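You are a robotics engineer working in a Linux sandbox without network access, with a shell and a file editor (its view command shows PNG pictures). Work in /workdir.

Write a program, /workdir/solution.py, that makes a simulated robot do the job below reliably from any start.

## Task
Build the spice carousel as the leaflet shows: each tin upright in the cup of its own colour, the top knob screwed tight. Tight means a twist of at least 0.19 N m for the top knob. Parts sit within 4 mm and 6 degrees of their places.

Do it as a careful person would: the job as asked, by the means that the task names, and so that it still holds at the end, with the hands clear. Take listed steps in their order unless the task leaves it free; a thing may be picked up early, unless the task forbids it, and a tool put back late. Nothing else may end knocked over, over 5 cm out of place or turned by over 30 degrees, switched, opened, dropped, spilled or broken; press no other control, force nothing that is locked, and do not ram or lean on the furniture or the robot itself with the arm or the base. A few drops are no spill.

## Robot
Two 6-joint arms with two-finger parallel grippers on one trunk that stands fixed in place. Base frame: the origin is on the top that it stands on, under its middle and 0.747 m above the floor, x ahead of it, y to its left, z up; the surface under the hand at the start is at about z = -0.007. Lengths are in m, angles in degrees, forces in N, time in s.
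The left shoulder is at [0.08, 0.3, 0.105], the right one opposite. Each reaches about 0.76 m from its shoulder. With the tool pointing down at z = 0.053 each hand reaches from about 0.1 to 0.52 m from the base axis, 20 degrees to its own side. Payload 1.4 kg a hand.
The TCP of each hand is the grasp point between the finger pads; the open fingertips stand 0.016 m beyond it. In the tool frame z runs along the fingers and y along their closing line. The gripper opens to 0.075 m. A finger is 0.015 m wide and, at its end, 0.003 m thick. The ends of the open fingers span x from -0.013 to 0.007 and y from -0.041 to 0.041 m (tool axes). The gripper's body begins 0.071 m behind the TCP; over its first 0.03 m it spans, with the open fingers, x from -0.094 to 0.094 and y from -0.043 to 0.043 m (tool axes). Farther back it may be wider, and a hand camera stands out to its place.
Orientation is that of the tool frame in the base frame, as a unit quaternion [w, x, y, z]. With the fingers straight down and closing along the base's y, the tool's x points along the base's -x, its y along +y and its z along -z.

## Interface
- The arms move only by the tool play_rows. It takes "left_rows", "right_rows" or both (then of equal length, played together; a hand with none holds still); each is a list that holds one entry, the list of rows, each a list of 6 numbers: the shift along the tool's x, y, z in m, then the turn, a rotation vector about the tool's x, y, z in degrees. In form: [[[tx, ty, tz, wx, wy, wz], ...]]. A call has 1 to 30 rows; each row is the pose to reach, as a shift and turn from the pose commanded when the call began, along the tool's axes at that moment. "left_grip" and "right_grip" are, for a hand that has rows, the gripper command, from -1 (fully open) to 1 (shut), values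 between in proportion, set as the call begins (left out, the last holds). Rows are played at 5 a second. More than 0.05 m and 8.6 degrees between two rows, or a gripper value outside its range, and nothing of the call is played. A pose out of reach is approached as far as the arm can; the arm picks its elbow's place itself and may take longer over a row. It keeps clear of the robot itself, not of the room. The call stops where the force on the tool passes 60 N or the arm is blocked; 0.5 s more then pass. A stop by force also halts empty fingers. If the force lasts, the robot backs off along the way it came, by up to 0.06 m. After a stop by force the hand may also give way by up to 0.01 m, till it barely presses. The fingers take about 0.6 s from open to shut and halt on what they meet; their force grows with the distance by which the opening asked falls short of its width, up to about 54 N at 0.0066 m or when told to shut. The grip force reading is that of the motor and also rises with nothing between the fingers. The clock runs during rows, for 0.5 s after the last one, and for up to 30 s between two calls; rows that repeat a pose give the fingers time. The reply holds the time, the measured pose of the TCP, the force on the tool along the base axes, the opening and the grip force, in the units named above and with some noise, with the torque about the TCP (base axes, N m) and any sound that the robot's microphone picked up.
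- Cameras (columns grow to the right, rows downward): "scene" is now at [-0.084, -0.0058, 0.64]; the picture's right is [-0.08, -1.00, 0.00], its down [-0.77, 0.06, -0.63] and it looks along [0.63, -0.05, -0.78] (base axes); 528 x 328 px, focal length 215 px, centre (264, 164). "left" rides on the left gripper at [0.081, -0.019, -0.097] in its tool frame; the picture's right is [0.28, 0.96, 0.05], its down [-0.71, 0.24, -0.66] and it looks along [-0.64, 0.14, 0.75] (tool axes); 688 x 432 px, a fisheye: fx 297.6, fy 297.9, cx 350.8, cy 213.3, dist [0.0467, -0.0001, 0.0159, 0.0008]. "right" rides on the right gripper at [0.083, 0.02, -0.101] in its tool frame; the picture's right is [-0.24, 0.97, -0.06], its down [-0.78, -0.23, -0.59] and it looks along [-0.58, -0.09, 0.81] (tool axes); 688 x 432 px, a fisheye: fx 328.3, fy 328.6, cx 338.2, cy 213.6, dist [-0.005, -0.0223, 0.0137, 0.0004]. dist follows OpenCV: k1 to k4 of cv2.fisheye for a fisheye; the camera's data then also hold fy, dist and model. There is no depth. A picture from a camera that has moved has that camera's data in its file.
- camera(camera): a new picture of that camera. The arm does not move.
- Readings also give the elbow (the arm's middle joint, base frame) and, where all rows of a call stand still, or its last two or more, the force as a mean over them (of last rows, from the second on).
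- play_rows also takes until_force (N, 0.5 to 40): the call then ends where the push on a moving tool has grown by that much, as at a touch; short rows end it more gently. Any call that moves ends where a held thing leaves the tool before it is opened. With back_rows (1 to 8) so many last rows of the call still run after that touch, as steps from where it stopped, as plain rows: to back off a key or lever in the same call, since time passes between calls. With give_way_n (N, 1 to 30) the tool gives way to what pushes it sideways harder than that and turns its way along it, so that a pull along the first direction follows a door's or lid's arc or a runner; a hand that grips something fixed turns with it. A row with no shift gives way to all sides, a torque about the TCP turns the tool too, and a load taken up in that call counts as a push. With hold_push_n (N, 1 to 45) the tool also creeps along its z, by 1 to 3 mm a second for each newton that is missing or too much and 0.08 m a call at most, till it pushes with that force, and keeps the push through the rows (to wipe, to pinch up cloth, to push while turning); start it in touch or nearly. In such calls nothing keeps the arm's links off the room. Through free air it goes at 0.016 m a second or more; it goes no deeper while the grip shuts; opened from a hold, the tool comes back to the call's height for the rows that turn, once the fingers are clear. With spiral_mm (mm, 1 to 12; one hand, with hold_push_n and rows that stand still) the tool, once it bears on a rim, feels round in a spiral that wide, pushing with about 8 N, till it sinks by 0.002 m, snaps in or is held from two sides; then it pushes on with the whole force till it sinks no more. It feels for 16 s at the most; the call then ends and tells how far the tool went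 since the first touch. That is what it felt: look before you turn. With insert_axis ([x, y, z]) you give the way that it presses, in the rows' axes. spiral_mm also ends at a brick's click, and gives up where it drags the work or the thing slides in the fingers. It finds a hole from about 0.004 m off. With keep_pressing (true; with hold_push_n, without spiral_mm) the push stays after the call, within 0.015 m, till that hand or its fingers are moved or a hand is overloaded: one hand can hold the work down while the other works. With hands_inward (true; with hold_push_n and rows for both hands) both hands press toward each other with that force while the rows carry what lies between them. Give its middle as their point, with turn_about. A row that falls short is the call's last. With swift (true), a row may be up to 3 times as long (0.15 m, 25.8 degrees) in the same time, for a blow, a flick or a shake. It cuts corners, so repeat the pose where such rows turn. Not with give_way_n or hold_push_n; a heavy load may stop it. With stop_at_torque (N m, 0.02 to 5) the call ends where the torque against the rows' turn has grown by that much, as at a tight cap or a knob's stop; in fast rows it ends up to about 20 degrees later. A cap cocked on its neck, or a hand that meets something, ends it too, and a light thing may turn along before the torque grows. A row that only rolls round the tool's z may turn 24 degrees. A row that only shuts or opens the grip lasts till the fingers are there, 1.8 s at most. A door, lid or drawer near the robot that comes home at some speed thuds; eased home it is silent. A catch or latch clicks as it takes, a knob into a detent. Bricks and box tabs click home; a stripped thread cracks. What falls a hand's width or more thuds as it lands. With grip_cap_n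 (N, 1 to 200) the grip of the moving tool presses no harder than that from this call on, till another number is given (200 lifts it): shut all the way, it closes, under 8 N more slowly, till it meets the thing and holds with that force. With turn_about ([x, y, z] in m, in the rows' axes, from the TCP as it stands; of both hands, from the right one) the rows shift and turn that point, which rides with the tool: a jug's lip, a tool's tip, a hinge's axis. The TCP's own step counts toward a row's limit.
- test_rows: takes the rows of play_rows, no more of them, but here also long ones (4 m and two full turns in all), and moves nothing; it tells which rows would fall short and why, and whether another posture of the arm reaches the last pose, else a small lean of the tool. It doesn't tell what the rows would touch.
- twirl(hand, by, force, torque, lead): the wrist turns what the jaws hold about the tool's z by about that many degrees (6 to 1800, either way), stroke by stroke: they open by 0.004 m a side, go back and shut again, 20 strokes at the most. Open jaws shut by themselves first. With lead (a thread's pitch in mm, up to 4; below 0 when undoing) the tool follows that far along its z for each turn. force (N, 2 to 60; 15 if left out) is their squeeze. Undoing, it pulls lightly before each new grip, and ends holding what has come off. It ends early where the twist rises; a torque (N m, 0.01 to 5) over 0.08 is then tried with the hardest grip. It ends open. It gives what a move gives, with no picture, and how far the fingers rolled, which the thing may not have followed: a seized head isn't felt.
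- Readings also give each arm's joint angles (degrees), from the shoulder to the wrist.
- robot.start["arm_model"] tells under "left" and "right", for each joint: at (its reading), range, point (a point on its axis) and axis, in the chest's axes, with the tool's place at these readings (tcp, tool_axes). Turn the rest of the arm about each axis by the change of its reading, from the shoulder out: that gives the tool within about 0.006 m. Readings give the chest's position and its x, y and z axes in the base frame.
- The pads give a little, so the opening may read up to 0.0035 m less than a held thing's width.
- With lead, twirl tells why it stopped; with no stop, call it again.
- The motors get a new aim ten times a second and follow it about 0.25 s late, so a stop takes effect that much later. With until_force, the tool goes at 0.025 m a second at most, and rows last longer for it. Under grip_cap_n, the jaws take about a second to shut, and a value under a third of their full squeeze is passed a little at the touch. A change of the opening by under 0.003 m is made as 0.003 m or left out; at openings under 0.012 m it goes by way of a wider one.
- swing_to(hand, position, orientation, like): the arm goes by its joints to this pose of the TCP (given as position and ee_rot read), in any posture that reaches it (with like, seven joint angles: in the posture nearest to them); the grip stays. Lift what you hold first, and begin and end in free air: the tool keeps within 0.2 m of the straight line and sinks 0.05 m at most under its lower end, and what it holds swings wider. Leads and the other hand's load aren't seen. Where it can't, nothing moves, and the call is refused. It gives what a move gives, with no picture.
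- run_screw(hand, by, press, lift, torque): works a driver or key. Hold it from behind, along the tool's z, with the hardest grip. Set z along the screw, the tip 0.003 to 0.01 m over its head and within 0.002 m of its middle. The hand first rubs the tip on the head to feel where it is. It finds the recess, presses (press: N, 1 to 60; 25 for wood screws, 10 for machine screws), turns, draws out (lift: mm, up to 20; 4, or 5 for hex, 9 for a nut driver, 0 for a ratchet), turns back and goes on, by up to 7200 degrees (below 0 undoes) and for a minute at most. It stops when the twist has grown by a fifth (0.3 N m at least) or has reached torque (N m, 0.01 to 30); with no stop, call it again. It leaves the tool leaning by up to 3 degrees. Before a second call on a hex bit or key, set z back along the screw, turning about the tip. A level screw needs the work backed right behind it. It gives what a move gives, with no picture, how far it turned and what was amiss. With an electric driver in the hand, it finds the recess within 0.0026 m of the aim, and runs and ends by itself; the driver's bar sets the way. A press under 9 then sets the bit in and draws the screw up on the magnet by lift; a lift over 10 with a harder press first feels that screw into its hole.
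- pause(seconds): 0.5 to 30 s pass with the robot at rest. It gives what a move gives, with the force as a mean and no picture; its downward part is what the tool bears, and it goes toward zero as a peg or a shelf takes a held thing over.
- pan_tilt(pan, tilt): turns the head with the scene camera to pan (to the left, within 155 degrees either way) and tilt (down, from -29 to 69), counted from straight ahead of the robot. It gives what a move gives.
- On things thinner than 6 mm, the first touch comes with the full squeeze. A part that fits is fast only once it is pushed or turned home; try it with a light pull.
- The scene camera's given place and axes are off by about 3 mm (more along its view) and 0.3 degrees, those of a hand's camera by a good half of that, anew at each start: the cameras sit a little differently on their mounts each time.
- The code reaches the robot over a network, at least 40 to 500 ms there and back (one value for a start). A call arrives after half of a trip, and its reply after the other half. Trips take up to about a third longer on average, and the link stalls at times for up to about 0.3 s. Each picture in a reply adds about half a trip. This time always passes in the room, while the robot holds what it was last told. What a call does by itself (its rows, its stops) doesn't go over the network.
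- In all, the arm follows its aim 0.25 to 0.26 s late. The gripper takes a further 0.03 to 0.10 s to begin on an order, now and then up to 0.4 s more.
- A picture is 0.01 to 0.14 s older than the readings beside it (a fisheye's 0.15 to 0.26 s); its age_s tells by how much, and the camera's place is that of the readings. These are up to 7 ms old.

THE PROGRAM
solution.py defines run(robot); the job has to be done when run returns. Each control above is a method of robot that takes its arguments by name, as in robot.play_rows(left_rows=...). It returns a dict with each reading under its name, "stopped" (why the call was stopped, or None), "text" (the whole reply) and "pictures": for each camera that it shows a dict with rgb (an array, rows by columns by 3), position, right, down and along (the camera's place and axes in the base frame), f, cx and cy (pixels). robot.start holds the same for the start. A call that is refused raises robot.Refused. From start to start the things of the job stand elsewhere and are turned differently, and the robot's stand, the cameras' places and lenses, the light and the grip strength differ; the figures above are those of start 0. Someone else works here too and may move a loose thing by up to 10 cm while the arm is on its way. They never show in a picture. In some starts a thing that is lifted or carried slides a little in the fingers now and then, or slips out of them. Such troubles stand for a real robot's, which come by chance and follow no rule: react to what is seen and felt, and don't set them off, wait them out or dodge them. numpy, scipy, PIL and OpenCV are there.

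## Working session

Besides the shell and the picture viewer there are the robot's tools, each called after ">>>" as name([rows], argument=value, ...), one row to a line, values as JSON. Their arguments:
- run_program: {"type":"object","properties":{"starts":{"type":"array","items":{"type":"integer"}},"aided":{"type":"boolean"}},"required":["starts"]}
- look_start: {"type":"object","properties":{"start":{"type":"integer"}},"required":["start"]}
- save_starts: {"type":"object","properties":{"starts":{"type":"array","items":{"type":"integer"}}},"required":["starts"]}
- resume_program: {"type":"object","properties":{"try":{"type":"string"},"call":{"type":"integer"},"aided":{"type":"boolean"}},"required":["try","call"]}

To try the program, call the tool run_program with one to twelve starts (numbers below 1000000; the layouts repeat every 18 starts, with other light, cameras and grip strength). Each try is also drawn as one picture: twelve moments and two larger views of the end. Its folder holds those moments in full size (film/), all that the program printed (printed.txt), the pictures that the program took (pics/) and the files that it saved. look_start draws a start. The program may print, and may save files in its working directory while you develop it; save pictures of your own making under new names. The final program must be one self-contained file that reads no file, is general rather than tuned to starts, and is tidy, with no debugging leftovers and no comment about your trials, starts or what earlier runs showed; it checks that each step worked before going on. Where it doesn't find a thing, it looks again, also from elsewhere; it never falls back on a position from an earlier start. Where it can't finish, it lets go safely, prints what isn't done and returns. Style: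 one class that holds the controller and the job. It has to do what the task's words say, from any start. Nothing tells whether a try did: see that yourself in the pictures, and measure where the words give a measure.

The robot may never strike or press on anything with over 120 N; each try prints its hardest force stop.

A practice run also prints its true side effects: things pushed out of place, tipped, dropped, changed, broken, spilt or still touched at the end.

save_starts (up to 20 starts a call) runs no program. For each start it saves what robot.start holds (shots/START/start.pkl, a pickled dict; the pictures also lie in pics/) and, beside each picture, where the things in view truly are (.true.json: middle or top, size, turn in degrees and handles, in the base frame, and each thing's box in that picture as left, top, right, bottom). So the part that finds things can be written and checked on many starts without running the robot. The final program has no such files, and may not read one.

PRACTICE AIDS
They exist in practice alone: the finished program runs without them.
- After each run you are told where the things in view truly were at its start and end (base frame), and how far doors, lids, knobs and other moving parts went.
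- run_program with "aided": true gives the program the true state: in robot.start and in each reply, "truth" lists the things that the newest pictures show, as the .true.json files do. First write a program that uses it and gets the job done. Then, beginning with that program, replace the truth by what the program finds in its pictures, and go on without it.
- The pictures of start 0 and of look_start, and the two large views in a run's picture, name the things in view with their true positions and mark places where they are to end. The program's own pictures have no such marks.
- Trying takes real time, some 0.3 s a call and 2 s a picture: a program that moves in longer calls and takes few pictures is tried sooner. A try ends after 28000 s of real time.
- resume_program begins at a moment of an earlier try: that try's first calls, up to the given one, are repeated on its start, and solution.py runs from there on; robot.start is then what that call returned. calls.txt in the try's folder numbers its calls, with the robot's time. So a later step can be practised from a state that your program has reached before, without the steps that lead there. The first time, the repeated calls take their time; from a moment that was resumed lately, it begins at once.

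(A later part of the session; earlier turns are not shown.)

```bash
cd /workdir && cat src/g_hand.py
```

```text
    # ------------------------------------------------------------ taking and placing

    def width_of(self, part):
        return self.size * (SHAPES[part.kind].height if part.by_ends else GRIPS[part.kind][1] * MM)

    def grip_point(self, part):
        height = SHAPES[part.kind].height / 2 if part.by_ends else GRIPS[part.kind][0] * MM / self.size
        return self.place_of(part, height)

    def seat_of(self, part):
        """What carries a part in the carousel, where its foot belongs, and how far over that it enters."""
        if part.kind == "tin":
            holder = next(self.parts[name] for name in CUPS if part.name in CUPS[name][0])
            place, depth = cup_places(holder.name)[part.name] * MM, CUP_HEIGHT * MM
        else:
            height = STACK[part.name] * MM
            holder, place, depth = self.base, (0, 0, height), SHAPES["base"].height - height
        return SimpleNamespace(holder=holder, point=(self.scaled(holder) @ [*place, 1])[:3], depth=depth * self.size)

    def seat_aim(self, arm, part, grip):
        seat = self.seat_of(part)
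        heights = np.linspace(max(seat.depth - 0.05, 0), max(seat.depth + 0.025, 0.04), 3)
        return self.best_aim(arm, part, [grip], seat.point, heights)

    def plan_pick(self, part, arms, pitches, point=None, onward=False, solids=None):
        """The best hand and aim to take a part, or None. With onward, the grip must also suit its seat."""
        best, best_worth = None, 0
        height = GRIPS[part.kind][0] * MM
        point = self.grip_point(part) - [0, 0, height] if point is None else point
        for arm in arms:
            for rank, pitch in enumerate(pitches):
                grip = np.array([0, 0, height, 0, pitch * DEG, 0])
                aim, ease = self.best_aim(arm, part, [grip], point, (0, 0.03, self.HOVER), solids)
                if onward and ease > self.enough:
                    ease = min(ease, self.seat_aim(arm, part, grip)[1])
                worth = ease - 0.03 * rank - 0.05 * arm.parked + self.whim()
                if ease > self.enough and worth > best_worth:
                    best, best_worth = (arm, aim), worth
        return best

    def plan_push(self, part):
        """The best hand, start and end with which shut fingers push a hemmed-in part into the open, or None."""
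        shell = moved(self.scaled(part), ROUND_SHAPES[part.kind].shell) * [1, 1, 0]
        middle = shell.mean(0)
        back = norm(shell - middle, axis=1).max() + 0.018
        aims = grid([0], [0], [min(GRIPS[part.kind][0], 18) * MM], self.YAWS[::2],
                    np.arange(-40, 51, 15) * DEG, np.arange(-24, 25, 12) * DEG)
        best, best_worth = None, 0
        for way in ring(16):
            spots = middle + np.outer((0, 0.02, 0.04, 0.06), way)
            gain = self.clearance(part, spots) - self.clearance(part, spots[:1])
            if gain.min() < -0.003 or gain[-1] < 0.008 or not self.on_table(spots, 6)[-1]:
                continue
            start, halfway, end = (aims + np.r_[middle + way * (run - back), 0, 0, 0] for run in (0, 0.035, 0.07))
            for arm in self.arms:
                ease = np.min([self.ease(arm, each, (0, 0.03, self.HOVER), self.SHUT, self.obstacles(touched))
                               for each, touched in ((start, None), (halfway, part), (end, part))], 0)
                worth = min(ease.max(), 0.6) + 6 * gain[-1] + 0.2 * self.whim()
                if ease.max() > 0.1 and worth > best_worth:
                    best, best_worth = (arm, start[ease.argmax()], end[ease.argmax()]), worth
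        return best

    def push_clear(self, arm, start, end):
        self.set_jaws(arm, self.SHUT)
        self.travel(arm, raised(start, self.HOVER))
        self.look(arm)
        self.creep(arm, start, (0.035, 0.014, 0), 3 * MM)
        self.slide(arm, end, 0.15)
        self.slide(arm, raised(end, self.HOVER))
        self.set_jaws(arm, 0.03)

    def spot(self, view, part, deviations, about=np.eye(4)):
        """Tells whether a picture shows a part where it should be, give or take these deviations."""
        return self.seen(view, part) or self.refit(view, part, deviations, about)

    def spot_seat(self, view, part):
        """Follows a part's seat if the base has slid or the turntable has spun. Tells whether it is still there."""
        holder = self.seat_of(part).holder
        missing = holder in view.missing
        shown = [other for other in [holder] + self.load_of(holder) if other.name in view.match and other is not part]
        unseen = [other for other in shown if not self.seen(view, other)]
        if holder not in unseen and len(unseen) <= 0.4 * len(shown):
            return True
        if self.refit(view, holder, spread(5 * (holder is self.base), 0, 0, 12)):
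            return True
        return self.refit(view, self.base, spread(10, 0, 0, 8)) or not missing

    def spot_seated(self, view, part):
        """Tells whether a picture shows a part anywhere on the post, or in or on its cup."""
        self.spot_seat(view, part)
        if part.kind != "tin":
            return self.spot(view, part, spread(1, 8, 2, 8)) or self.refit(view, part, spread(0, 60, 1, 8))
        # An empty cup looks a little like a tin that sits askew.
        return self.spot(view, part, spread(5, 8, 7, 0)) and (self.sits_right(part) or view.match[part.name] > 0.58)

    def leave_in_seat(self, part):
        """Notes that a part is no longer held, and has sunk into its seat or stuck on the way."""
        seat, pose = self.seat_of(part), self.frame_of(part)
        aside, high = norm(pose[:2, 3] - seat.point[:2]) / MM, abs(pose[2, 3] - seat.point[2]) / MM
        self.attach(part, seat.holder, shift(seat.point) @ turn(2, np.arctan2(pose[1, 0], pose[0, 0])),
                    spread(2 if part.kind == "tin" else 0.5, 2 + high, 2, 4))
        self.doubt(self.base, spread(0.5 + 0.7 * aside, 0, 0, 0))
        self.doubt(seat.holder, spread(0, 0, 0, aside))

    def check_hold(self, arm):
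        for part in self.load_of(arm):
            if arm.opening < self.width_of(part) - 0.011:
                if part is self.due() and norm(self.place_of(part)[:2] - self.seat_of(part).point[:2]) < 0.012:
                    self.leave_in_seat(part)
                else:
                    self.forget(part)
                self.set_jaws(arm, self.width_of(part) + 0.01)
                raise RuntimeError("the %s is not in the hand" % part.name)

    def grip_aim(self, part, aim):
        """The aim, turned like this one, that has a part between the pads."""
        yaw = aim[3] + self.lying(part) * wrap(4 * (self.heading(part) - aim[3])) / 4
        return np.r_[self.grip_point(part), yaw, aim[4:]]

    def allow_slip(self, part, times):
        """Notes that a part may have shifted between the pads. The knob's outline says too little of a slight tilt."""
        tilt = 0.2 if part.name == "knob" else 1
        self.doubt(part, times * self.SLIP * [1, 1, 1, 1, tilt, 1], inv(part.pose) @ PAD)

    def grasp(self, arm, part, aim):
        """Comes down the last bit on a part and takes hold of it."""
        self.creep(arm, self.grip_aim(part, aim), (0.014, 0), 1.2 * MM)
        if norm(self.lag(arm)) > 6 * MM:
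            raise RuntimeError("the hand can't get to the %s" % part.name)
        pose = self.frame_of(part)
        self.set_jaws(arm, 0, GRIPS[part.kind][2])
        self.attach(part, arm, pose, spread(1, 0, 0.5 + min(norm(pose[:2, 2]) / DEG, 6), 1))
        self.allow_slip(part, 1.5)
        part.tries = self.unreached = 0
        self.check_hold(arm)

    def pick(self, arm, part, aim):
        self.set_jaws(arm, self.width_of(part) + self.SLACK)
        self.travel(arm, raised(aim, self.HOVER))
        seen = False
        for far in (True, False):
            view = self.look(arm)
            plain = part.name in view.match if far else part in view.missing
            faint = seen and view.match.get(part.name, 0) > 0.75 * self.MATCH and not self.vacated(view, part)
            if plain and not self.spot(view, part, spread(8, 0, 0, 4)) and not faint:
                self.forget(part)
                raise RuntimeError("the %s is not where it was" % part.name)
            if far:
                seen = self.seen(view, part)
                self.creep(arm, self.grip_aim(part, aim), [0.035], 5 * MM)
        self.grasp(arm, part, aim)
        if not self.on_post(part):
            self.slide(arm, raised(arm.aim, self.HOVER), 0.4)

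    def watch(self, arm, part):
        """Measures how a part now lies in the hand, and all else in sight."""
        self.check_hold(arm)
        self.allow_slip(part, 1)
        view = self.look(arm)
        if not self.spot(view, part, 5 * self.SLIP, inv(part.pose) @ PAD):
            raise RuntimeError("the %s can't be seen in the hand" % part.name)
        return view

    def height_over_seat(self, part):
        return self.place_of(part)[2] - self.seat_of(part).point[2]

    def feel_in(self, arm, part, depth):
        """Lowers the held part lightly, and sways ever wider where it stops. Tells whether it went this far in."""
        middle, height = arm.aim[:2], self.seat_of(part).depth - depth
        self.slide(arm, raised(arm.aim, height - self.height_over_seat(part) + self.lag(arm)[2] - 5 * MM), 0.12)
        for sway in (2.5, 4, 5.5):
            if self.height_over_seat(part) > height:
                # A soft arm that bears on something also gives way to the side.
                arm.aim = np.r_[middle - np.clip(self.lag(arm)[:2], -4 * MM, 4 * MM) * (sway > 3), arm.aim[2:]]
                self.wiggle(arm, part, 0, sway * MM)
        arm.aim = np.r_[middle, arm.aim[2:]]
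        return self.height_over_seat(part) <= height

    def start_thread(self, arm, knob, rock):
        """Gives the held knob its first turn, and tries with a light pull whether the thread has taken it.

        The thread takes only an upright knob. In case it sits askew in the hand, it is rocked about its foot.
        """
        stand, (last, first) = arm.aim, self.strokes(arm, self.turning_pitch(arm))
        share = np.linspace(0, 1, 25)
        tilts = rock * np.c_[np.sin(2 * np.pi * share), np.sin(4 * np.pi * share) / 2]
        for yaw in ((first + last) / 2, last):
            yaws = arm.aim[3] + share * wrap(yaw - arm.aim[3])
            aside = (turn(2, yaws)[:, :3, :2] @ tilts[..., None])[..., 0] * GRIPS["knob"][0] * MM
            self.weave(arm, knob, np.c_[stand[:3] - aside, yaws, stand[4:] + tilts])
        self.threaded, height = True, self.height_over_seat(knob)
        self.slide(arm, raised(arm.aim, self.lag(arm)[2] + 0.009), 0.15)
        self.threaded = self.height_over_seat(knob) < height + 0.0035
        self.slide(arm, np.r_[stand[:3], arm.aim[3:]] if self.threaded else np.r_[arm.aim[:3], stand[3:]])
        return self.threaded

    def enter(self, arm, part):
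        """Starts the held part into its cup or onto the post. Where it stops short, tries round about."""
        offsets = np.vstack([np.zeros(3), ring(6)[[0, 3, 1, 4, 2, 5]], 2 * ring(10)[[0, 5, 1, 6, 9, 4, 2, 7, 8, 3]]])
        self.threaded = False
        for attempt, offset in enumerate(offsets * 2.5 * MM):
            if not self.spot_seat(self.watch(arm, part), part):
                raise RuntimeError("the seat of the %s is not where it was" % part.name)
            seat = self.seat_of(part)
            mouth = seat.point + [0, 0, seat.depth] + turn(2, arm.aim[3])[:3, :3] @ offset
            aim = holding(aim_of(inv(part.pose)), mouth, arm.aim[3])
            self.creep(arm, aim, (0.016, 0.009, 0.004)[min(attempt, 1):], 0.6 * MM)
            if part.name == "knob":
                self.feel_in(arm, part, 2 * MM)
                rock = min(4 * attempt, 9) * DEG
                if self.height_over_seat(part) < seat.depth - 0.5 * MM and self.start_thread(arm, part, rock):
                    return
            elif self.feel_in(arm, part, 4.5 * MM):
                if part.name in STACK:
                    self.feel_in(arm, part, (THREAD + 3) * MM * self.size)
                return
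            self.slide(arm, raised(arm.aim, 0.026), 0.3)
        raise RuntimeError("the %s does not go in" % part.name)

    def weave(self, arm, part, aims):
        """Moves the held part along those of these aims for which there is room."""
        gaps, leeway = self.room(arm, aims, arm.opening, self.obstacles(part))
        aims = aims[(gaps >= min(gaps[-1] - 0.002, 0.003)) & (leeway >= min(leeway[-1], 0))]
        gaps = self.own_room(arm, self.commands_for(arm, aims, arm.push), arm.opening)
        self.follow(arm, aims[gaps >= min(np.percentile(gaps, 60), 0.002)])

    def wiggle(self, arm, part, sink, sway):
        """Twists the held part to and fro about its axis, while it sinks and sways to all sides in a star."""
        phase = np.linspace(0, 2 * np.pi, 49)
        axis = self.place_of(part)
        star = turn(2, phase / 2 + self.random.uniform(0, 2 * np.pi))[:, :3, 0] * np.sin(3 * phase)[:, None]
        points = axis + sway * star - np.outer(np.minimum(phase / 4, 1), [0, 0, sink])
        yaws = arm.aim[3] + 18 * DEG * np.sin(2 * phase)
        self.weave(arm, part, holding(arm.aim - np.r_[axis, 0, 0, 0], points, yaws))

    def press_on(self, arm, part, left, gain, stalls):
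        """One step of lowering: gives way to the side, and sinks plainly or, under a push, with a wiggle."""
        side = np.array(self.reply[arm.name + "_ft_force"][:2])
        arm.aim = arm.aim + np.r_[side / (norm(side) + 0.1) * np.clip(norm(side) - 3, 0, 1.5) * MM, 0, 0, 0, 0]
        stand = arm.aim, arm.trim, arm.push
        try:
            if arm.push:
                sink = np.clip(min(gain, left), 0, 0.012) + 3 * MM - self.lag(arm)[2]
                self.wiggle(arm, part, sink, np.clip(stalls - 1, 0, 3) * 2 * MM)
            else:
                self.slide(arm, raised(arm.aim, -min(left + 2 * MM, 0.009, 0.012 - self.lag(arm)[2])), 0.25)
        except RuntimeError:
            self.check_hold(arm)
            arm.aim, arm.trim, arm.push = stand

    def lower(self, arm, part, height):
        """Lowers the held part to this height over its seat. Where it catches or sits tight, twists and pushes."""
        stalls = gain = 0
        left = self.height_over_seat(part) - height
        for _ in range(70):
            pressing_home = arm.push and not height and gain > MM
            if stalls > 8 or left < (-3 if pressing_home else 2.5 + 0.15 * min(stalls, 2) * arm.push) * MM:
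                break
            self.press_on(arm, part, left, gain, stalls)
            gain = left - (self.height_over_seat(part) + self.FLEX * arm.push - height)
            stalls = stalls + 1 if gain < MM else 0
            if gain < min(0.007 if arm.push else 0.005, left - 2.5 * MM):
                arm.push = min(arm.push + 3, 6 if part.kind == "tin" else 21)
            elif gain > 0.014:
                arm.push = max(arm.push - 3, 0)
            left -= gain
        if arm.push:
            arm.push, rebound = 0, self.FLEX * arm.push
            self.slide(arm, raised(arm.aim, self.lag(arm)[2] + rebound - 2 * MM))
        return stalls <= 8

    def lean_back(self, arm, part):
        """Leans the hand round a part on the post so that it can pass the post's top. Gives how low it can go."""
        heights = np.r_[np.arange(self.height_over_seat(part), 0.005, -0.004), 0]
        aims = np.vstack([arm.aim] + [np.r_[arm.aim[:3], arm.aim[3] + yaw * DEG, pitch * DEG, arm.aim[5]]
                                      for yaw in range(-90, 91, 10) for pitch in (50, 53, 55, 56, 58)])
        gaps, leeway = self.room(arm, raised(aims, heights[:, None] - heights[0]).reshape(-1, 6),
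                                 self.width_of(part) + self.SLACK, self.obstacles(part))
        gaps = np.minimum.accumulate(np.minimum(gaps, 0.06 * leeway).reshape(len(heights), -1))
        free = (gaps > 0.003).sum(0)
        twisted = raised(aims, heights[::6, None, None] - heights[0]) + np.outer([-18, 18], np.eye(6)[3])[:, None] * DEG
        spare = self.own_room(arm, self.commands_for(arm, twisted.reshape(-1, 6), 12), arm.opening)
        spare = np.clip(spare, -0.03, 0.005).reshape(-1, len(aims)).mean(0)
        best = np.argmax(free + 200 * (np.clip(gaps[-1], 0.003, 0.007) + spare) - 3 * norm(aims - arm.aim, axis=1))
        if best:
            pose, before = self.frame_of(part), self.tool(arm) @ PAD
            self.set_jaws(arm, 0, 12)
            self.slide(arm, aims[best] + [0, 0, 0, 0, 2 * DEG, 0], 0.5)
            self.slide(arm, aims[best], 0.5)
            self.set_jaws(arm, 0, GRIPS[part.kind][2])
            pose = shift([0, 0, (self.tool(arm) @ PAD - before)[2, 3]]) @ pose @ turn(2, aims[best, 3] - aims[0, 3])
            self.attach(part, arm, pose, spread(1, 1, 1, 2))
        return heights[min(free[best], len(heights) - 1)]

    def let_go(self, arm, part):
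        """Opens the hand, draws back a little and looks."""
        self.set_jaws(arm, self.width_of(part) + 0.01)
        self.slide(arm, raised(arm.aim, 0.032), 0.3)
        return self.look(arm)

    def on_post(self, part):
        """Whether a part is so far down the post, or the knob on its thread, that it may not come off freely."""
        seat = self.seat_of(part)
        offset = self.place_of(part) - seat.point - [0, 0, seat.depth]
        depth = (16 if part.name != "knob" else -2 if self.threaded else 7) * MM
        return part.name in STACK and norm(offset[:2]) < 0.012 and offset[2] < -depth

    def sits_right(self, part):
        pose = self.frame_of(part)
        return norm(pose[:3, 3] - self.seat_of(part).point) < 3.3 * MM and norm(pose[:2, 2]) < 5 * DEG

    def bring_home(self, arm, part):
        """Takes the held part down into its seat, lets go and sees whether it sits right."""
        if part.name == "knob":
            return self.screw(arm, part)
        seat = self.seat_of(part)
        height = max(seat.depth - 0.05, 0)
        if not self.lower(arm, part, height) and not self.on_post(part):
            self.wiggle(arm, part, -0.018, 0)
            self.slide(arm, raised(arm.aim, 0.025), 0.3)
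            raise RuntimeError("the %s catches on its way down" % part.name)
        upper = arm.aim
        for again in range(3):
            if again:
                self.grasp(arm, part, arm.aim)
            self.lower(arm, part, self.lean_back(arm, part) if height and not again else 0)
            self.leave_in_seat(part)
            seen = self.spot_seated(self.let_go(arm, part), part)
            part.done = seen and self.sits_right(part)
            if part.done or not seen or part.kind == "tin":
                break
        if arm.aim[2] < upper[2]:
            self.slide(arm, raised(arm.aim, upper[2] - arm.aim[2]), 0.6)
        self.slide(arm, raised(upper, max(seat.point[2] + seat.depth + 0.032, arm.aim[2] + 0.008) - upper[2]), 0.6)

    def insert(self, arm, part, aim):
        self.travel(arm, raised(aim, self.seat_of(part).depth + 0.025))
        self.enter(arm, part)
        self.bring_home(arm, part)

    def choose_spot(self, arm, part, grips):
        """A free spot and aim that suit these grips; at best one from which the part can go on to its seat."""
        tried, choice = [], None
        for spot in self.free_spots(part):
            if len(tried) < 110 and norm(spot - arm.shoulder[:3, 3]) < 0.62 and all(
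                    norm(spot - other) > 0.035 for other in tried):
                tried.append(spot)
                aim, ease = self.best_aim(arm, part, grips, spot, (0, 0.03, self.HOVER))
                if ease > self.enough:
                    if self.plan_pick(part, self.arms_for(part), GRIPS[part.kind][3], spot, onward=self.due() is part):
                        return spot, aim
                    choice = choice or (spot, aim)
        return choice

    def lay_down(self, arm, part, pitches):
        """Lays the held part on its side with the first of these pitches, where the next one can take it again."""
        height = SHAPES[part.kind].radius * self.size
        choice = self.choose_spot(arm, part, [np.array([0, 0, height, 0, pitch, 0]) for pitch in pitches])
        if choice is None or abs(pitches[0]) > 56 * DEG or part.kind not in TALL:
            raise RuntimeError("there is no place to set the %s down" % part.name)
        self.travel(arm, raised(choice[1], self.HOVER))
        self.creep(arm, choice[1], (0.03, 0.006), 3 * MM)
        self.slide(arm, raised(arm.aim, -0.009), 0.15)
        self.forget(part)
        self.let_go(arm, part)
        self.slide(arm, raised(arm.aim, 0.04))
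        self.find(self.look(arm))

    @staticmethod
    def standing_grip(part):
        """The grip to reckon with when a part is stood up. The knob rights itself, so the hand may lean less."""
        grip = aim_of(inv(part.pose))
        if part.name == "knob":
            grip[4] = np.clip(np.clip(grip[4], -38 * DEG, 38 * DEG), grip[4] - 12 * DEG, grip[4] + 12 * DEG)
        return grip

    def set_down(self, arm, part):
        """Stands the held part on a free spot, or lays it there if the grip does not allow that."""
        if part.by_ends:
            return self.lay_down(arm, part, [10 * DEG])
        grip = self.standing_grip(part)
        choice = self.choose_spot(arm, part, [grip])
        if choice is None:
            way = np.sign(grip[4])
            return self.lay_down(arm, part, [grip[4] - way * 90 * DEG, (3 - 45 * way) * DEG])
        spot, aim = choice
        self.travel(arm, raised(aim, self.HOVER))
        if part.tries < 6:
            self.watch(arm, part)
        self.creep(arm, holding(self.standing_grip(part), spot, aim[3]), (0.03, 0.006), 3 * MM)
        self.slide(arm, raised(arm.aim, -0.009), 0.15)
        self.attach(part, None, shift(spot) @ turn(2, np.arctan2(*self.frame_of(part)[1::-1, 0])), spread(2, 0, 0, 3))
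        part.sure = not self.ambiguous(part)
        if not self.spot(self.let_go(arm, part), part, spread(6, 0, 0, 8)):
            self.forget(part)
        self.slide(arm, raised(arm.aim, 0.04))

    # ------------------------------------------------------------ the knob

    @staticmethod
    def turning_pitch(arm):
        return np.clip(arm.aim[4], 32 * DEG, 46 * DEG)

    def strokes(self, arm, pitch):
        """The least and the greatest yaw between which a hand can turn the knob."""
        knob = self.parts["knob"]
        point = self.seat_of(knob).point
        yaws = np.arctan2(*(point - arm.shoulder[:3, 3])[1::-1]) + np.arange(-65, 66, 5) * DEG
        aims = holding(np.array([0, 0, GRIPS["knob"][0] * MM, 0, pitch, 0]), point, yaws)
        runs, _ = ndimage.label(self.ease(arm, aims, (0, 0.018), self.width_of(knob) + self.SLACK,
                                          self.obstacles(knob)) > self.enough)
        if not runs.any():
            return 0, 0
        return yaws[runs == np.bincount(runs)[1:].argmax() + 1][[0, -1]]

    def twist(self, arm, step):
        """Turns a hand clockwise by a small step (degrees). Gives the twist that is then read."""
        self.slide(arm, arm.aim - [0, 0, 0, step * DEG, 0, 0])
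        return self.reply[arm.name + "_torque"][2]

    @property
    def tight(self):
        """Whether the knob has borne twice the twist asked for, or that twist in many of the noisy readings."""
        return max(self.twists) > 2 * self.TIGHT or sum(twist > self.TIGHT for twist in self.twists) > 20

    def tighten(self, arm, knob, last):
        """Turns on by small steps until the knob is tight, runs free or the stroke ends. Tells if it ran free.

        Steps with open jaws first show the joints' own friction. A push keeps the base from turning along.
        """
        self.set_jaws(arm, self.width_of(knob) + 0.008)
        friction = np.mean([self.twist(arm, 1) for _ in range(8)][2:])
        self.set_jaws(arm, 0)
        steps, arm.push = 0, 6
        try:
            while wrap(arm.aim[3] - last) > 0 and not self.tight:
                self.twists.append(self.twist(arm, 0.6 if self.twists[-1] > 0.15 else 1.2) - friction)
                steps += 1
                if steps > 25 and np.mean(self.twists[-8:]) < 0.001 * steps:
                    return True
        finally:
            arm.push = 0
            self.slide(arm, arm.aim)
        return False

    def screw(self, arm, knob):
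        """Screws the held knob down stroke by stroke, and tightens it."""
        pitch = self.turning_pitch(arm)
        last, first = self.strokes(arm, pitch)
        free, self.twists = True, [0]
        for _ in range(60):
            end = np.r_[arm.aim[:2], arm.aim[2] - 0.002, last, arm.aim[4:]]
            free = free and self.slide(arm, end, 1, stop_at_torque=0.12)
            if not free and wrap(arm.aim[3] - last) > min(25 * DEG, (first - last) / 2):
                free = self.tighten(arm, knob, last)
            self.set_jaws(arm, self.width_of(knob) + 0.011)
            if knob.holder is arm:
                self.attach(knob, self.base, shift(self.seat_of(knob).point + [0, 0, self.height_over_seat(knob)]),
                            spread(0.4, 2, 0.5, 0))
            if not self.tight:
                self.slide(arm, np.r_[self.place_of(knob, GRIPS["knob"][0] * MM), first, pitch, 0], 1)
            self.doubt(knob, spread(0, 0.7, 0, 0))
            self.doubt(self.base, spread(0.3, 0, 0, 0.5))
            view = self.look(arm)
            if view.match.get(knob.name, 0) < self.MATCH / 2 and not self.refit(view, knob, spread(3, 4, 5, 0)):
                raise RuntimeError("the knob can't be seen on the post")
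            if self.tight:
                return self.slide(arm, raised(np.r_[arm.aim[:3], (first + last) / 2, 46 * DEG, 0], 0.035))
            self.creep(arm, np.r_[self.place_of(knob, GRIPS["knob"][0] * MM), first, pitch, 0], [0], 1.2 * MM)
            self.set_jaws(arm, 0, 18)
        raise RuntimeError("the knob does not get tight")
```

```bash
cd /workdir && cat src/b_init.py src/d_track.py
```

```text
class CarouselBuilder:
    SIZE, LIFT = 0, 1  # in the state: the parts' common size; the height of the base frame over the table
    PLAY = spread(0.5, 0.5, 0.15, 0.2)  # what the model of an arm's errors leaves over
    SLIP = np.array([MM, 0.3 * MM, MM, 0.6 * DEG, 2.5 * DEG, 0.6 * DEG])  # how a part shifts between the pads
    EDGE_NOISE = 0.35  # pixels
    FEWEST = 24  # edge points that a fit needs
    SURPRISE = 45  # chi-square beyond which a fit is not believed
    MATCH = 0.42  # edge agreement from which a part counts as seen
    FOUND = 0.36  # edge agreement, less colour misfit, from which a lost part counts as found
    FLEX = 0.5 * MM  # how far each newton of push bends a hand up beyond its readings
    SLACK = 0.014  # how much wider than a part the jaws open
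    SHUT = 0.004  # the opening of jaws that push
    HOVER = 0.07  # height over its grip from which a hand comes down on a part
    TIGHT = 0.19  # N m
    PITCHES = GRIPS["tin"][3] + (-10, -20, -30, -38, -43, 54)  # with which a part can be taken at all
    YAWS = np.arange(-180, 180, 10) * DEG
    MAP = np.arange(-0.14, 0.9, 0.01), np.arange(-0.85, 1.0, 0.01)  # cells that cover the reach of the arms

    def __init__(self, robot):
        self.robot = robot
        self.random = np.random.default_rng(0)
        self.setbacks = self.searches = self.unreached = 0
        self.threaded, self.twists = False, [0]
        self.state, self.cov = np.zeros(0), np.zeros((0, 0))
        self.add_states([0.045, 0.005])
        self.state[:] = 1, 0.005
        self.head = SimpleNamespace(name="scene", white=np.full(3, 1e3), lens=self.add_states(spread(3, 5, 0.3, 0.3)),
                                    play=self.add_states(self.PLAY))
        self.arms = self.left, self.right = self.new_arm("left", 1), self.new_arm("right", -1)
        self.parts = {name: SimpleNamespace(name=name, kind="tin" if name in TINS else name, pose=None, holder=None,
                                            done=False, sure=False, by_ends=False, tries=0, missed=[], refuted=[],
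                                            index=self.add_states(np.zeros(6)))
                      for name in COLOURS}
        self.base = self.parts["base"]
        self.votes = np.zeros([len(axis) for axis in self.MAP])
        self.table, self.front = self.votes == 0, np.full(len(self.MAP[1]), 9.0)
        self.read(robot.start)
        for arm in self.arms:
            arm.mount = inv(arm.shoulder @ chain(arm.angles)[6]) @ camera_pose(robot.start["pictures"][arm.name])
            arm.looked = arm.angles

    def add_states(self, deviations):
        index = slice(len(self.state), len(self.state) + len(deviations))
        self.state = np.pad(self.state, (0, len(deviations)))
        self.cov = np.pad(self.cov, (0, len(deviations)))
        self.cov[index, index] = np.diag(np.square(deviations))
        return index

    def new_arm(self, name, side):
        errors = [[1, 1, 1.2, 1.5, 1.5, 2.5], [0.3, 0.4, 0.5, 0.7, 0.8, 0.5], [0, 0.05, 0.08, 0.3, 0, 0]]
        return SimpleNamespace(
            name=name, side=side, aligned=False, parked=False, post_seen_at=np.zeros(3), barred=[],
            shoulder=shift(SHOULDER * [1, side, 1]), white=np.full(3, 1e3),
            limits=np.array([[-145, -88, -66, -88, -88, -118], [145, 118, 85, 88, 88, 118]]) * DEG,
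            root=self.add_states(spread(3, 3, 0.9, 0)), errors=self.add_states(np.ravel(errors) * DEG),
            lens=self.add_states(spread(1.5, 2, 0.2, 0.2)), play=self.add_states(self.PLAY))

    # ------------------------------------------------------------ what is known of the parts

    @property
    def size(self):
        return self.state[self.SIZE]

    def known(self):
        return [part for part in self.parts.values() if part.pose is not None]

    def frame_of(self, holder):
        """The pose of the table (None), of an arm's tool or of a part."""
        if holder is None:
            return np.eye(4)
        if holder.name not in self.parts:
            return self.tool(holder)
        if holder.pose is None:
            raise RuntimeError("the %s has been lost" % holder.name)
        return self.frame_of(holder.holder) @ holder.pose

    def scaled(self, part):
        """Takes a part's nominal shape to where it is."""
        return self.frame_of(part) @ np.diag([self.size] * 3 + [1])

    def place_of(self, part, height=0.0):
        return (self.scaled(part) @ [0, 0, height, 1])[:3]

    def attach(self, part, holder, pose, deviations):
        """Notes that a part has this pose and from now on moves with the holder."""
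        part.holder, part.pose = holder, inv(self.frame_of(holder)) @ pose
        self.cov[part.index] = self.cov[:, part.index] = 0
        self.doubt(part, deviations)

    def upright(self, part):
        return self.frame_of(part)[2, 2] > 0.7

    @staticmethod
    def lying(part):
        return part.holder is None and abs(part.pose[2, 2]) < 0.7

    def forget(self, part):
        """Notes that a part is not where it was thought to be."""
        part.missed.append(self.place_of(part) * [1, 1, 0])
        part.pose = part.holder = None

    def doubt(self, part, deviations, about=np.eye(4)):
        """Notes that a part may have shifted and turned by these deviations, in a frame of its own."""
        if self.lying(part):
            deviations = deviations[[2, 0, 1, 5, 3, 4]] + np.array([0, 0, 0, 7, 2, 0]) * DEG
            about = shift([0, 0, SHAPES[part.kind].height / 2])
        self.cov[part.index, part.index] += adjoint(about) * deviations ** 2 @ adjoint(about).T

    def influence(self, thing):
        """How the state moves a part, an arm's tool or the head, as steps in the table's axes."""
        if thing is not None and thing.name in self.parts:
            result = self.influence(thing.holder)
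            result[:, thing.index] = adjoint(self.frame_of(thing))
            return result
        result = np.zeros((6, len(self.state)))
        result[2, self.LIFT] = thing is not None
        if thing is self.head:
            result[:, thing.play] = adjoint(thing.mount)
        elif thing is not None:
            links = self.links(thing, thing.angles)
            joints = np.stack([adjoint(pose)[:, 3 + axis] for pose, (_, axis) in zip(links, LINKS)], 1)
            result[:, thing.errors] = (joints[:, None] * self.error_terms(thing.angles)).reshape(6, -1)
            result[:, thing.root], result[:, thing.play] = adjoint(self.root(thing)), adjoint(links[6])
        return result

    def eye(self, camera):
        if camera is self.head:
            stand = shift([0, 0, self.state[self.LIFT]]) @ camera.mount @ nudge(self.state[camera.play])
        else:
            stand = self.tool(camera) @ camera.mount
        return stand @ nudge(self.state[camera.lens])

    def relative_influence(self, view, part):
        """How the state moves a part (or the table) against a camera, and changes its size."""
        result = self.influence(part) - self.influence(view.camera)
        result[:, view.camera.lens] = -adjoint(view.pose)
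        return np.vstack([result, np.eye(1, len(self.state), self.SIZE)])

    def arm_balls(self, arm, links, opening, load=()):
        """Balls that fill the upper arm, the forearm, the wrist, and the hand with its load."""
        hand = np.vstack([hand_balls(opening, arm.mount[:3, 3])] + [
            np.insert(moved(part.pose, SHAPES[part.kind].shell * self.size), 3, 0, axis=1) for part in load])
        return [np.concatenate([moved(pose, balls[:, :3]), 0 * pose[..., None, 3, 3:] + balls[:, 3:]], -1)
                for pose, balls in ((links[1], UPPER_ARM), (links[2], FOREARM), (links[3], WRIST), (links[6], hand))]

    def robot_balls(self, camera):
        """Balls that cover what the robot hides from a camera."""
        return np.vstack([MAST] + [balls + [0, 0, 0, 0.008 * (camera is self.head)] for arm in self.arms
                                   for balls in self.arm_balls(arm, self.links(arm, arm.angles), arm.opening)])

    # ------------------------------------------------------------ measuring in pictures

    def picture(self, camera):
        picture = self.robot.camera(camera=camera.name)["pictures"][camera.name]
        if camera is self.head:
            camera.mount, kept = camera_pose(picture), 0
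        else:
            camera.angles = joint_angles(inv(camera.shoulder) @ camera_pose(picture) @ inv(camera.mount))
            kept = 0.85 * np.exp(-norm(camera.angles - camera.looked) / (50 * DEG))
            camera.looked = camera.angles
        self.state[camera.play] *= kept
        self.cov[camera.play] *= kept
        self.cov[:, camera.play] *= kept
        self.cov[camera.play, camera.play] += (1 - kept ** 2) * np.diag(self.PLAY ** 2)
        rgb = picture["rgb"].astype(np.float32)
        rows, columns = np.indices(rgb.shape[:2])
        rim = picture["f"] if "dist" in picture else np.inf
        frame = np.hypot(columns - picture["cx"], rows - picture["cy"]) < rim
        view = SimpleNamespace(camera=camera, picture=picture, grain=grain_of(rgb), pose=self.eye(camera),
                               frame=ndimage.binary_erosion(frame, iterations=4).astype(np.float32), match={},
                               missing=[], balls=self.robot_balls(camera))
        table = grid(np.arange(0.1, 0.52, 0.015), np.arange(-0.34, 0.54, 0.015), [0])
        table = pixels(view, table[self.in_sight(view, table, None)])
        colours = rgb[frame][::17]
        ground = np.median(sample(rgb, table) if len(table) > 30 else colours / 2, axis=0)
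        camera.white += greys(colours[(colours.mean(1) > 1.3 * ground.mean()) & (colours.max(1) < 250)])
        balance = np.float32(camera.white.mean() / camera.white)
        view.rgb, view.ground = rgb * balance, ground * balance
        return view

    def in_sight(self, view, points, part):
        """Which of a part's points neither the picture's border, the robot nor another part hides."""
        seen = sample(view.frame, pixels(view, points)) > 0.5
        if not seen.any():
            return seen
        eye = view.pose[:3, 3]
        ray, balls = points - eye, view.balls[:, :3] - eye
        length = norm(ray, axis=1)[:, None]
        along = ray / length @ balls.T
        seen &= ~((along > 0) & (along < length) & ((balls ** 2).sum(1) - along ** 2 < view.balls[:, 3] ** 2)).any(1)
        for other in self.known():
            if other is not part:
                local = moved(inv(self.scaled(other)), np.vstack([eye, points]))
                seen &= ~behind(local[0], local[1:], SHAPES[other.kind].core, 0.3 * MM)
        return seen

    def edges_of(self, view, part, change=np.eye(4)):
        """The edge points of a part that show after a change of its pose, their tangents, and their share."""
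        pose = self.scaled(part)
        points, tangents = outline(SHAPES[part.kind], (inv(change @ pose) @ view.pose)[:3, 3])
        points = moved(pose, points)
        seen = self.in_sight(view, points, part) & (sample(view.frame, pixels(view, moved(change, points))) > 0.5)
        return points[seen], tangents[seen] @ pose[:3, :3].T, seen.mean()

    @staticmethod
    def slopes(view, points, origin):
        """How the pixels of these points move with a step (6) and with the size about the origin (1)."""
        slope = np.stack([pixels(view, points + 1e-5 * axis) - pixels(view, points) for axis in np.eye(3)], -1) / 1e-5
        return np.concatenate([slope, np.cross(points[:, None], slope), slope @ (points - origin)[..., None]], -1)

    def align(self, view, points, tangents, cov):
        """Searches the likely steps for the one that lays these edges best on the picture's."""
        every = len(points) // 160 + 1
        points, tangents = points[::every], tangents[::every]
        about = shift(points.mean(0))
        values, vectors = np.linalg.eigh(cov[:6, :6])
        root = vectors * np.sqrt(np.maximum(values, 0))
        _, normals = pixels_and_normals(view, points, tangents)
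        effect = (normals[..., None] * self.slopes(view, points, points)[..., :6]).sum(1) @ root
        _, reach, ways = np.linalg.svd(effect / np.sqrt(len(points)), full_matrices=False)
        if reach[0] < 0.6:
            return np.eye(4)
        root = adjoint(inv(about)) @ root @ ways.T
        best, blur = np.zeros((1, 6)), np.clip(reach[0] / 3, 1, 3.5)
        count = int(np.clip(60 * np.prod(np.maximum(reach / blur, 1)), 150, 2500))
        for width, blur in ((1e3, blur), (1.5 * blur, blur), (blur, (blur + 1) / 2), (1.2, 1), (0.6, 0.7)):
            noise = self.random.normal(0, np.minimum(width / (reach + 1e-9), 1.5 if width > 100 else 0.4), (count, 6))
            tries = np.vstack([best, best[np.arange(count) % len(best)] + noise])
            poses = about @ nudge(tries @ root.T) @ inv(about)
            score = agreement(cv2.GaussianBlur(view.grain, (0, 0), blur), *pixels_and_normals(
                view, moved(poses, points), tangents @ poses[:, :3, :3].transpose(0, 2, 1)))
            order = np.argsort(0.004 * (tries ** 2).sum(1) - score.mean(1) * np.sqrt(blur))
            best, count = tries[order[:6]], 150
        return poses[order[0]]

    def fit(self, view, part, common):
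        """Fits a part's outline. Gives the match and linear equations for the state, or None if hidden."""
        points, tangents, share = self.edges_of(view, part)
        if share < 0.15 or len(points) < self.FEWEST:
            return None
        influence = self.relative_influence(view, part)
        cov = influence @ self.cov @ influence.T
        if common is None:
            pose = self.align(view, points, tangents, cov)
        else:
            pose = self.align(view, moved(common, points), tangents, np.diag(spread(2, 1, 0, 0) ** 2)) @ common
        points, tangents, share = self.edges_of(view, part, pose)
        if len(points) < 20:
            return None
        origin = self.place_of(part)
        about = adjoint(shift(origin))
        step = np.r_[about @ step_of(shift(-origin) @ pose @ shift(origin)), 0]
        for reach, tolerance in ((3, 1.2), (2, 0.8), (2, 0.5), (1.5, 0.5)):
            pose = shift(origin) @ nudge(inv(about) @ step[:6])
            now = moved(pose, (points - origin) * (1 + step[6] / self.size))
            at, normals = pixels_and_normals(view, now, tangents @ pose[:3, :3].T)
            offset, trust = nearest_edges(view, at, normals, reach)
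            slope = (normals[..., None] * self.slopes(view, now, pose[:3, 3])).sum(1)
            crowd = min(np.median(norm(np.diff(at, axis=0), axis=1)) / 5, 1)
            weight = np.sqrt(trust * crowd) / (1 + (offset / tolerance / 2) ** 2) / self.EDGE_NOISE
            rows, wanted = slope * weight[:, None], (offset + slope @ step) * weight
            step = np.linalg.solve(4 * cov @ rows.T @ rows + np.eye(7), 4 * cov @ rows.T @ wanted)
        basis, rows = np.linalg.qr(rows)
        blur = 0.15 * norm(view.pose[:3, 3] - origin) / view.picture["f"] + 0.05 * MM
        bias = np.r_[[blur] * 3, [blur / SHAPES[part.kind].radius] * 4]
        bias = np.c_[rows[:, :6] @ about, rows[:, 6]] * bias
        return SimpleNamespace(part=part, match=agreement(view.grain, at, normals).mean(), rows=rows @ influence,
                               wanted=basis.T @ wanted, share=share, noise=np.eye(7) + bias @ bias.T)

    def update(self, fits):
        """The Kalman update. Leaves out the fits that contradict the rest, and gives their parts."""
        odd = []
        while fits:
            rows = np.vstack([fit.rows for fit in fits])
            weight = inv(rows @ self.cov @ rows.T + block_diag(*[fit.noise for fit in fits]))
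            pull = weight @ np.concatenate([fit.wanted for fit in fits])
            blocks = [slice(7 * k, 7 * k + 7) for k in range(len(fits))]
            surprise = [pull[block] @ np.linalg.solve(weight[block, block], pull[block]) for block in blocks]
            if max(surprise) < self.SURPRISE:
                gain = self.cov @ rows.T
                self.state += gain @ pull
                self.cov -= gain @ weight @ gain.T
                self.cov = (self.cov + self.cov.T) / 2
                break
            odd.append(fits.pop(int(np.argmax(surprise))).part)
        for part in self.parts.values():
            if part.pose is not None:
                part.pose = part.pose @ nudge(self.state[part.index])
            self.state[part.index] = 0
        return odd

    def measure(self, view, parts, together=False):
        """Updates the state from these parts in a picture, and notes in the view how well they matched.

        With together, they are first searched for as one rigid group. Tells whether most were seen.
        """
        common = None
        if together:
            points, tangents, _ = zip(*[self.edges_of(view, part) for part in parts])
            if sum(map(len, points)) < self.FEWEST:
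                return False
            influence = self.relative_influence(view, parts[0])
            common = self.align(view, np.vstack(points), np.vstack(tangents), influence @ self.cov @ influence.T)
        fits = [fit for fit in (self.fit(view, part, common) for part in parts) if fit]
        good = [fit for fit in fits if fit.match > self.MATCH]
        most = len(good) > 0.6 * len(fits)
        if most or not together:
            view.match.update({fit.part.name: fit.match for fit in fits})
            view.match.update({part.name: 0 for part in self.update(good)})
            view.missing = [fit.part for fit in fits if fit.share > 0.5 and not self.seen(view, fit.part)]
            view.pose, view.balls = self.eye(view.camera), self.robot_balls(view.camera)
        return most

    def seen(self, view, part):
        return view.match.get(part.name, 0) > self.MATCH
```

```bash
cd /workdir && cat src/a_shapes.py; ls runs | tail -30; ls runs/064*
```

```text
def edge_model(solids):
    """Points on all rims (place, tangent, normals of both faces) and on all flanks of these solids."""
    rims, flanks = [], []
    for axis, profile in solids:
        profile = np.array(profile, float)
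        faces = np.diff(np.vstack([(0, profile[0, 1]), profile, (0, profile[-1, 1])]), axis=0)
        normals = faces[:, ::-1] * [1, -1] / norm(faces, axis=1)[:, None]
        for k, (radius, z) in enumerate(profile):
            bend = normals[k] @ normals[k + 1]
            for out in ring(int(np.clip(1.7 * radius, 16, 64))):
                rims.append([*(out * radius + [*axis, z]) * MM, -out[1], out[0], 0, not 0.3 < bend < 0.9999,
                             *out[:2] * normals[k, 0], normals[k, 1], *out[:2] * normals[k + 1, 0], normals[k + 1, 1]])
            if k and profile[k - 1, 0] == radius:
                heights = np.linspace(profile[k - 1, 1], z, min(int(faces[k, 1] / 3), 30) + 1)[1:-1]
                flanks += [(*axis, height, side * radius) for height in heights for side in (-1, 1)]
    return np.array(rims), np.array(flanks) * MM


def cylinders(solids, inner):
    """The cylinders (x, y, radius, foot, top) inside or around these solids."""
    result = []
    for axis, profile in solids:
        widest = max(radius for radius, _ in profile)
        heights = [z for radius, z in profile if radius == widest or not inner]
        result.append((*axis, widest, min(heights), max(heights)))
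    return np.array(result) * MM


def shape_of(solids):
    rims, flanks = edge_model(solids)
    hull = cylinders(solids, False)
    shell = np.vstack([ring(int(r / 0.002) + 3) * r + [x, y, z] for x, y, radius, foot, top in hull
                       for r in np.arange(radius, 0, -0.018) for z in (foot, top)])
    return SimpleNamespace(rims=rims, flanks=flanks, core=cylinders(solids, True), hull=hull, shell=shell,
                           radius=hull[:, 2].max(), height=hull[:, 4].max())


SHAPES = {kind: shape_of(solids) for kind, solids in SOLIDS.items()}
ROUND_SHAPES = {kind: shape_of(solids[:2]) for kind, solids in SOLIDS.items()}


def stances(kind, size):
    """The poses in which a part can rest on the origin: upright, upside down, or lying any way round."""
    tilt, heading = np.vstack([(0, 0), (180, 0), grid(TALL[kind], range(0, 360, 12))]).T * DEG
    poses = turn(2, heading) @ turn(1, tilt) @ shift([0, 0, -SHAPES[kind].height * size / 2])
    poses[:, 2, 3] -= moved(poses, SHAPES[kind].rims[:, :3] * size)[..., 2].min(1)
    return poses


def colour_patch(shape, eye, upright):
    """Points of a part that show its colour to an eye: on its top, or else high on its flank."""
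    top = shape.core[shape.core[:, 2].argmax(), 4]
    if upright:
        return ring(12) * 0.68 * shape.radius + [0, 0, top]
    return moved(turn(2, np.arctan2(eye[1], eye[0])), ring(12)[:, ::-1] * 0.12 * top + [shape.radius, 0, 0.82 * top])


def behind(eye, points, solids, slack):
    """Which points these cylinders, grown by the slack, hide from the eye."""
    ray = (points - eye)[:, None]
    start = eye[:2] - solids[:, :2]
    a, b = (ray[..., :2] ** 2).sum(-1) + 1e-12, (ray[..., :2] * start).sum(-1)
    half = np.sqrt(np.maximum(b ** 2 - a * ((start ** 2).sum(-1) - (solids[:, 2] + slack) ** 2), 0))
    ends = [(z - eye[2]) / (ray[..., 2] + 1e-12) for z in (solids[:, 3] - slack, solids[:, 4] + slack)]
    enter = np.maximum(np.maximum((-b - half) / a, np.minimum(*ends)), 0)
    leave = np.minimum(np.minimum((-b + half) / a, np.maximum(*ends)), 1)
    return (enter < leave).any(1)


def outline(shape, eye):
    """Points and tangents of the edges that a part shows to an eye, in the part's own frame."""
    rims, flanks = shape.rims, shape.flanks
    sight = eye - rims[:, :3]
    sight /= norm(sight, axis=1)[:, None]
    lower, upper = (sight * rims[:, 7:10]).sum(1), (sight * rims[:, 10:13]).sum(1)
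    rims = rims[(lower * upper < 0) | (rims[:, 6] > 0) & (lower > 0.15) & (upper > 0.15)]
    sight = eye[:2] - flanks[:, :2]
    radius = abs(flanks[:, 3])
    angle = (np.arctan2(sight[:, 1], sight[:, 0])
             + np.sign(flanks[:, 3]) * np.arccos(np.minimum(radius / norm(sight, axis=1), 1)))
    sides = flanks[:, :3] + radius[:, None] * np.c_[np.cos(angle), np.sin(angle), 0 * angle]
    sides = sides[norm(sight, axis=1) > radius + 0.15 * abs(eye[2])]
    points = np.vstack([rims[:, :3], sides])
    tangents = np.vstack([rims[:, 3:6], np.tile([0, 0, 1], (len(sides), 1))])
    seen = ~behind(eye, points, shape.core, -0.5 * MM)
    return points[seen], tangents[seen]


# ---------------------------------------------------------------- pictures


def camera_pose(picture):
    pose = shift(picture["position"])
    pose[:3, :3] = Rotation.from_matrix(np.c_[picture["right"], picture["down"], picture["along"]]).as_matrix()
    return pose


def pixels(view, points):
    picture = view.picture
    local = (points - view.pose[:3, 3]) @ view.pose[:3, :3]
    if "dist" in picture:
        off = np.hypot(local[..., 0], local[..., 1]) + 1e-12
        angle = np.arctan2(off, local[..., 2])
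        scale = angle * np.polyval([*picture["dist"][::-1], 1], np.minimum(angle ** 2, 2)) / off
    else:
        scale = 1 / np.maximum(local[..., 2], 1e-3)
    focal = picture["f"], picture.get("fy", picture["f"])
    return local[..., :2] * scale[..., None] * focal + (picture["cx"] - 0.5, picture["cy"] - 0.5)


def pixels_and_normals(view, points, tangents):
    at = pixels(view, points)
    along = pixels(view, points + 0.1 * MM * tangents) - at
    return at, along[..., ::-1] * [1, -1] / (norm(along, axis=-1, keepdims=True) + 1e-12)


def sample(image, at):
    """Values of an image at these pixels, zero outside."""
    flat = at.reshape(-1, 2).astype(np.float32)
    rows = np.pad(flat, ((0, 512 - len(flat) % 512), (0, 0))).reshape(-1, 512, 2)
    values = cv2.remap(image, rows, None, cv2.INTER_LINEAR)
    return values.reshape((-1,) + image.shape[2:])[:len(flat)].reshape(at.shape[:-1] + image.shape[2:])


def grain_of(rgb):
    """The direction of the edge at each pixel, as a doubled angle, of length 0 (none) to 1 (clear)."""
    image = cv2.GaussianBlur(np.log(rgb + 30), (0, 0), 0.7)
    dx, dy = cv2.Scharr(image, -1, 1, 0) / 32, cv2.Scharr(image, -1, 0, 1) / 32
    strength = (dx ** 2 + dy ** 2).sum(2)
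    floor = min(5 * np.median(strength), 0.05 ** 2) + 0.015 ** 2
    return np.dstack([(dx ** 2 - dy ** 2).sum(2), 2 * (dx * dy).sum(2)]) / (strength + floor)[..., None]


def agreement(grain, at, normals):
    """1 where the picture has an edge with this normal, about 0 in clutter or on plain ground."""
    found = sample(grain, at)
    nx, ny = normals[..., 0], normals[..., 1]
    return found[..., 0] * (nx ** 2 - ny ** 2) + found[..., 1] * 2 * nx * ny


def nearest_edges(view, at, normals, reach):
    """How far along each normal the picture's edge lies, and how much it can be trusted."""
    offsets = np.arange(-reach - 1.5, reach + 1.6, 0.5)
    line = at[:, None] + offsets[:, None] * normals[:, None]
    aside = normals[:, None, ::-1] * [1, -1]
    values = sum(sample(view.rgb, line + k * aside) for k in (-1, 0, 1)) / 3
    contrast, offsets = norm(values[:, 4:] - values[:, :-4], axis=2), offsets[3:-3]
    before, middle, after = contrast[:, :-2], contrast[:, 1:-1], contrast[:, 2:]
    peaks = middle * (middle >= before) * (middle > after)
    best = np.arange(len(at)), (np.sqrt(peaks) * np.exp(-(offsets / reach) ** 2)).argmax(1)
    bulge = np.maximum(2 * middle[best] - before[best] - after[best], 1e-6)
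    offset = offsets[best[1]] + np.clip(0.25 * (after[best] - before[best]) / bulge, -0.25, 0.25)
    trust = np.maximum(agreement(view.grain, at + offset[:, None] * normals, normals), 0) ** 2
    return offset, trust * peaks[best] / (peaks[best] + 15)


def tint(rgb, ground):
    """Two coordinates of hue and saturation, and the brightness against the table's."""
    rgb = np.asarray(rgb) + 6.0
    red, green, blue = np.moveaxis(rgb / rgb.sum(-1, keepdims=True), -1, 0)
    return np.stack([red - green, (red + green - 2 * blue) / 3 ** 0.5, np.log(rgb.mean(-1) / (ground + 6))], -1)


def greys(colours):
    """The sum of the colours that are nearly grey, which has the cast of light and camera."""
    hues, cast = tint(colours, GROUND)[:, :2], np.zeros(2)
    for _ in range(5):
        weights = np.exp(-(norm(hues - cast, axis=1) / 0.06) ** 2)
        cast = weights @ hues / (weights.sum() + 1)
    return weights @ colours


def colour_misfit(view, rgb, name):
    """How many standard deviations these colours lie from the colour of a part."""
    wanted = tint(COLOURS[name], GROUND)
    error = (tint(rgb, view.ground.mean()) - wanted) @ turn(2, np.arctan2(wanted[1], wanted[0]))[:3, :3]
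    scatter = norm(wanted[:2]) * np.array([0.28, 0.06]) + 0.02 + 2 / np.mean(COLOURS[name])
    return norm(error / [*scatter, 0.3], axis=-1)
058_start311
058_start312
059_start308
060_start308
061_start194
062_start300
062_start301
062_start302
062_start303
062_start304
062_start305
062_start306
062_start307
062_start313
062_start314
062_start315
062_start316
063_start317
063_start326
063_start327
063_start328
063_start329
063_start330
063_start335
063_start344
063_start345
063_start346
063_start347
063_start348
064_start347
calls.txt
film
film.png
pics
printed.txt
solution.py
```

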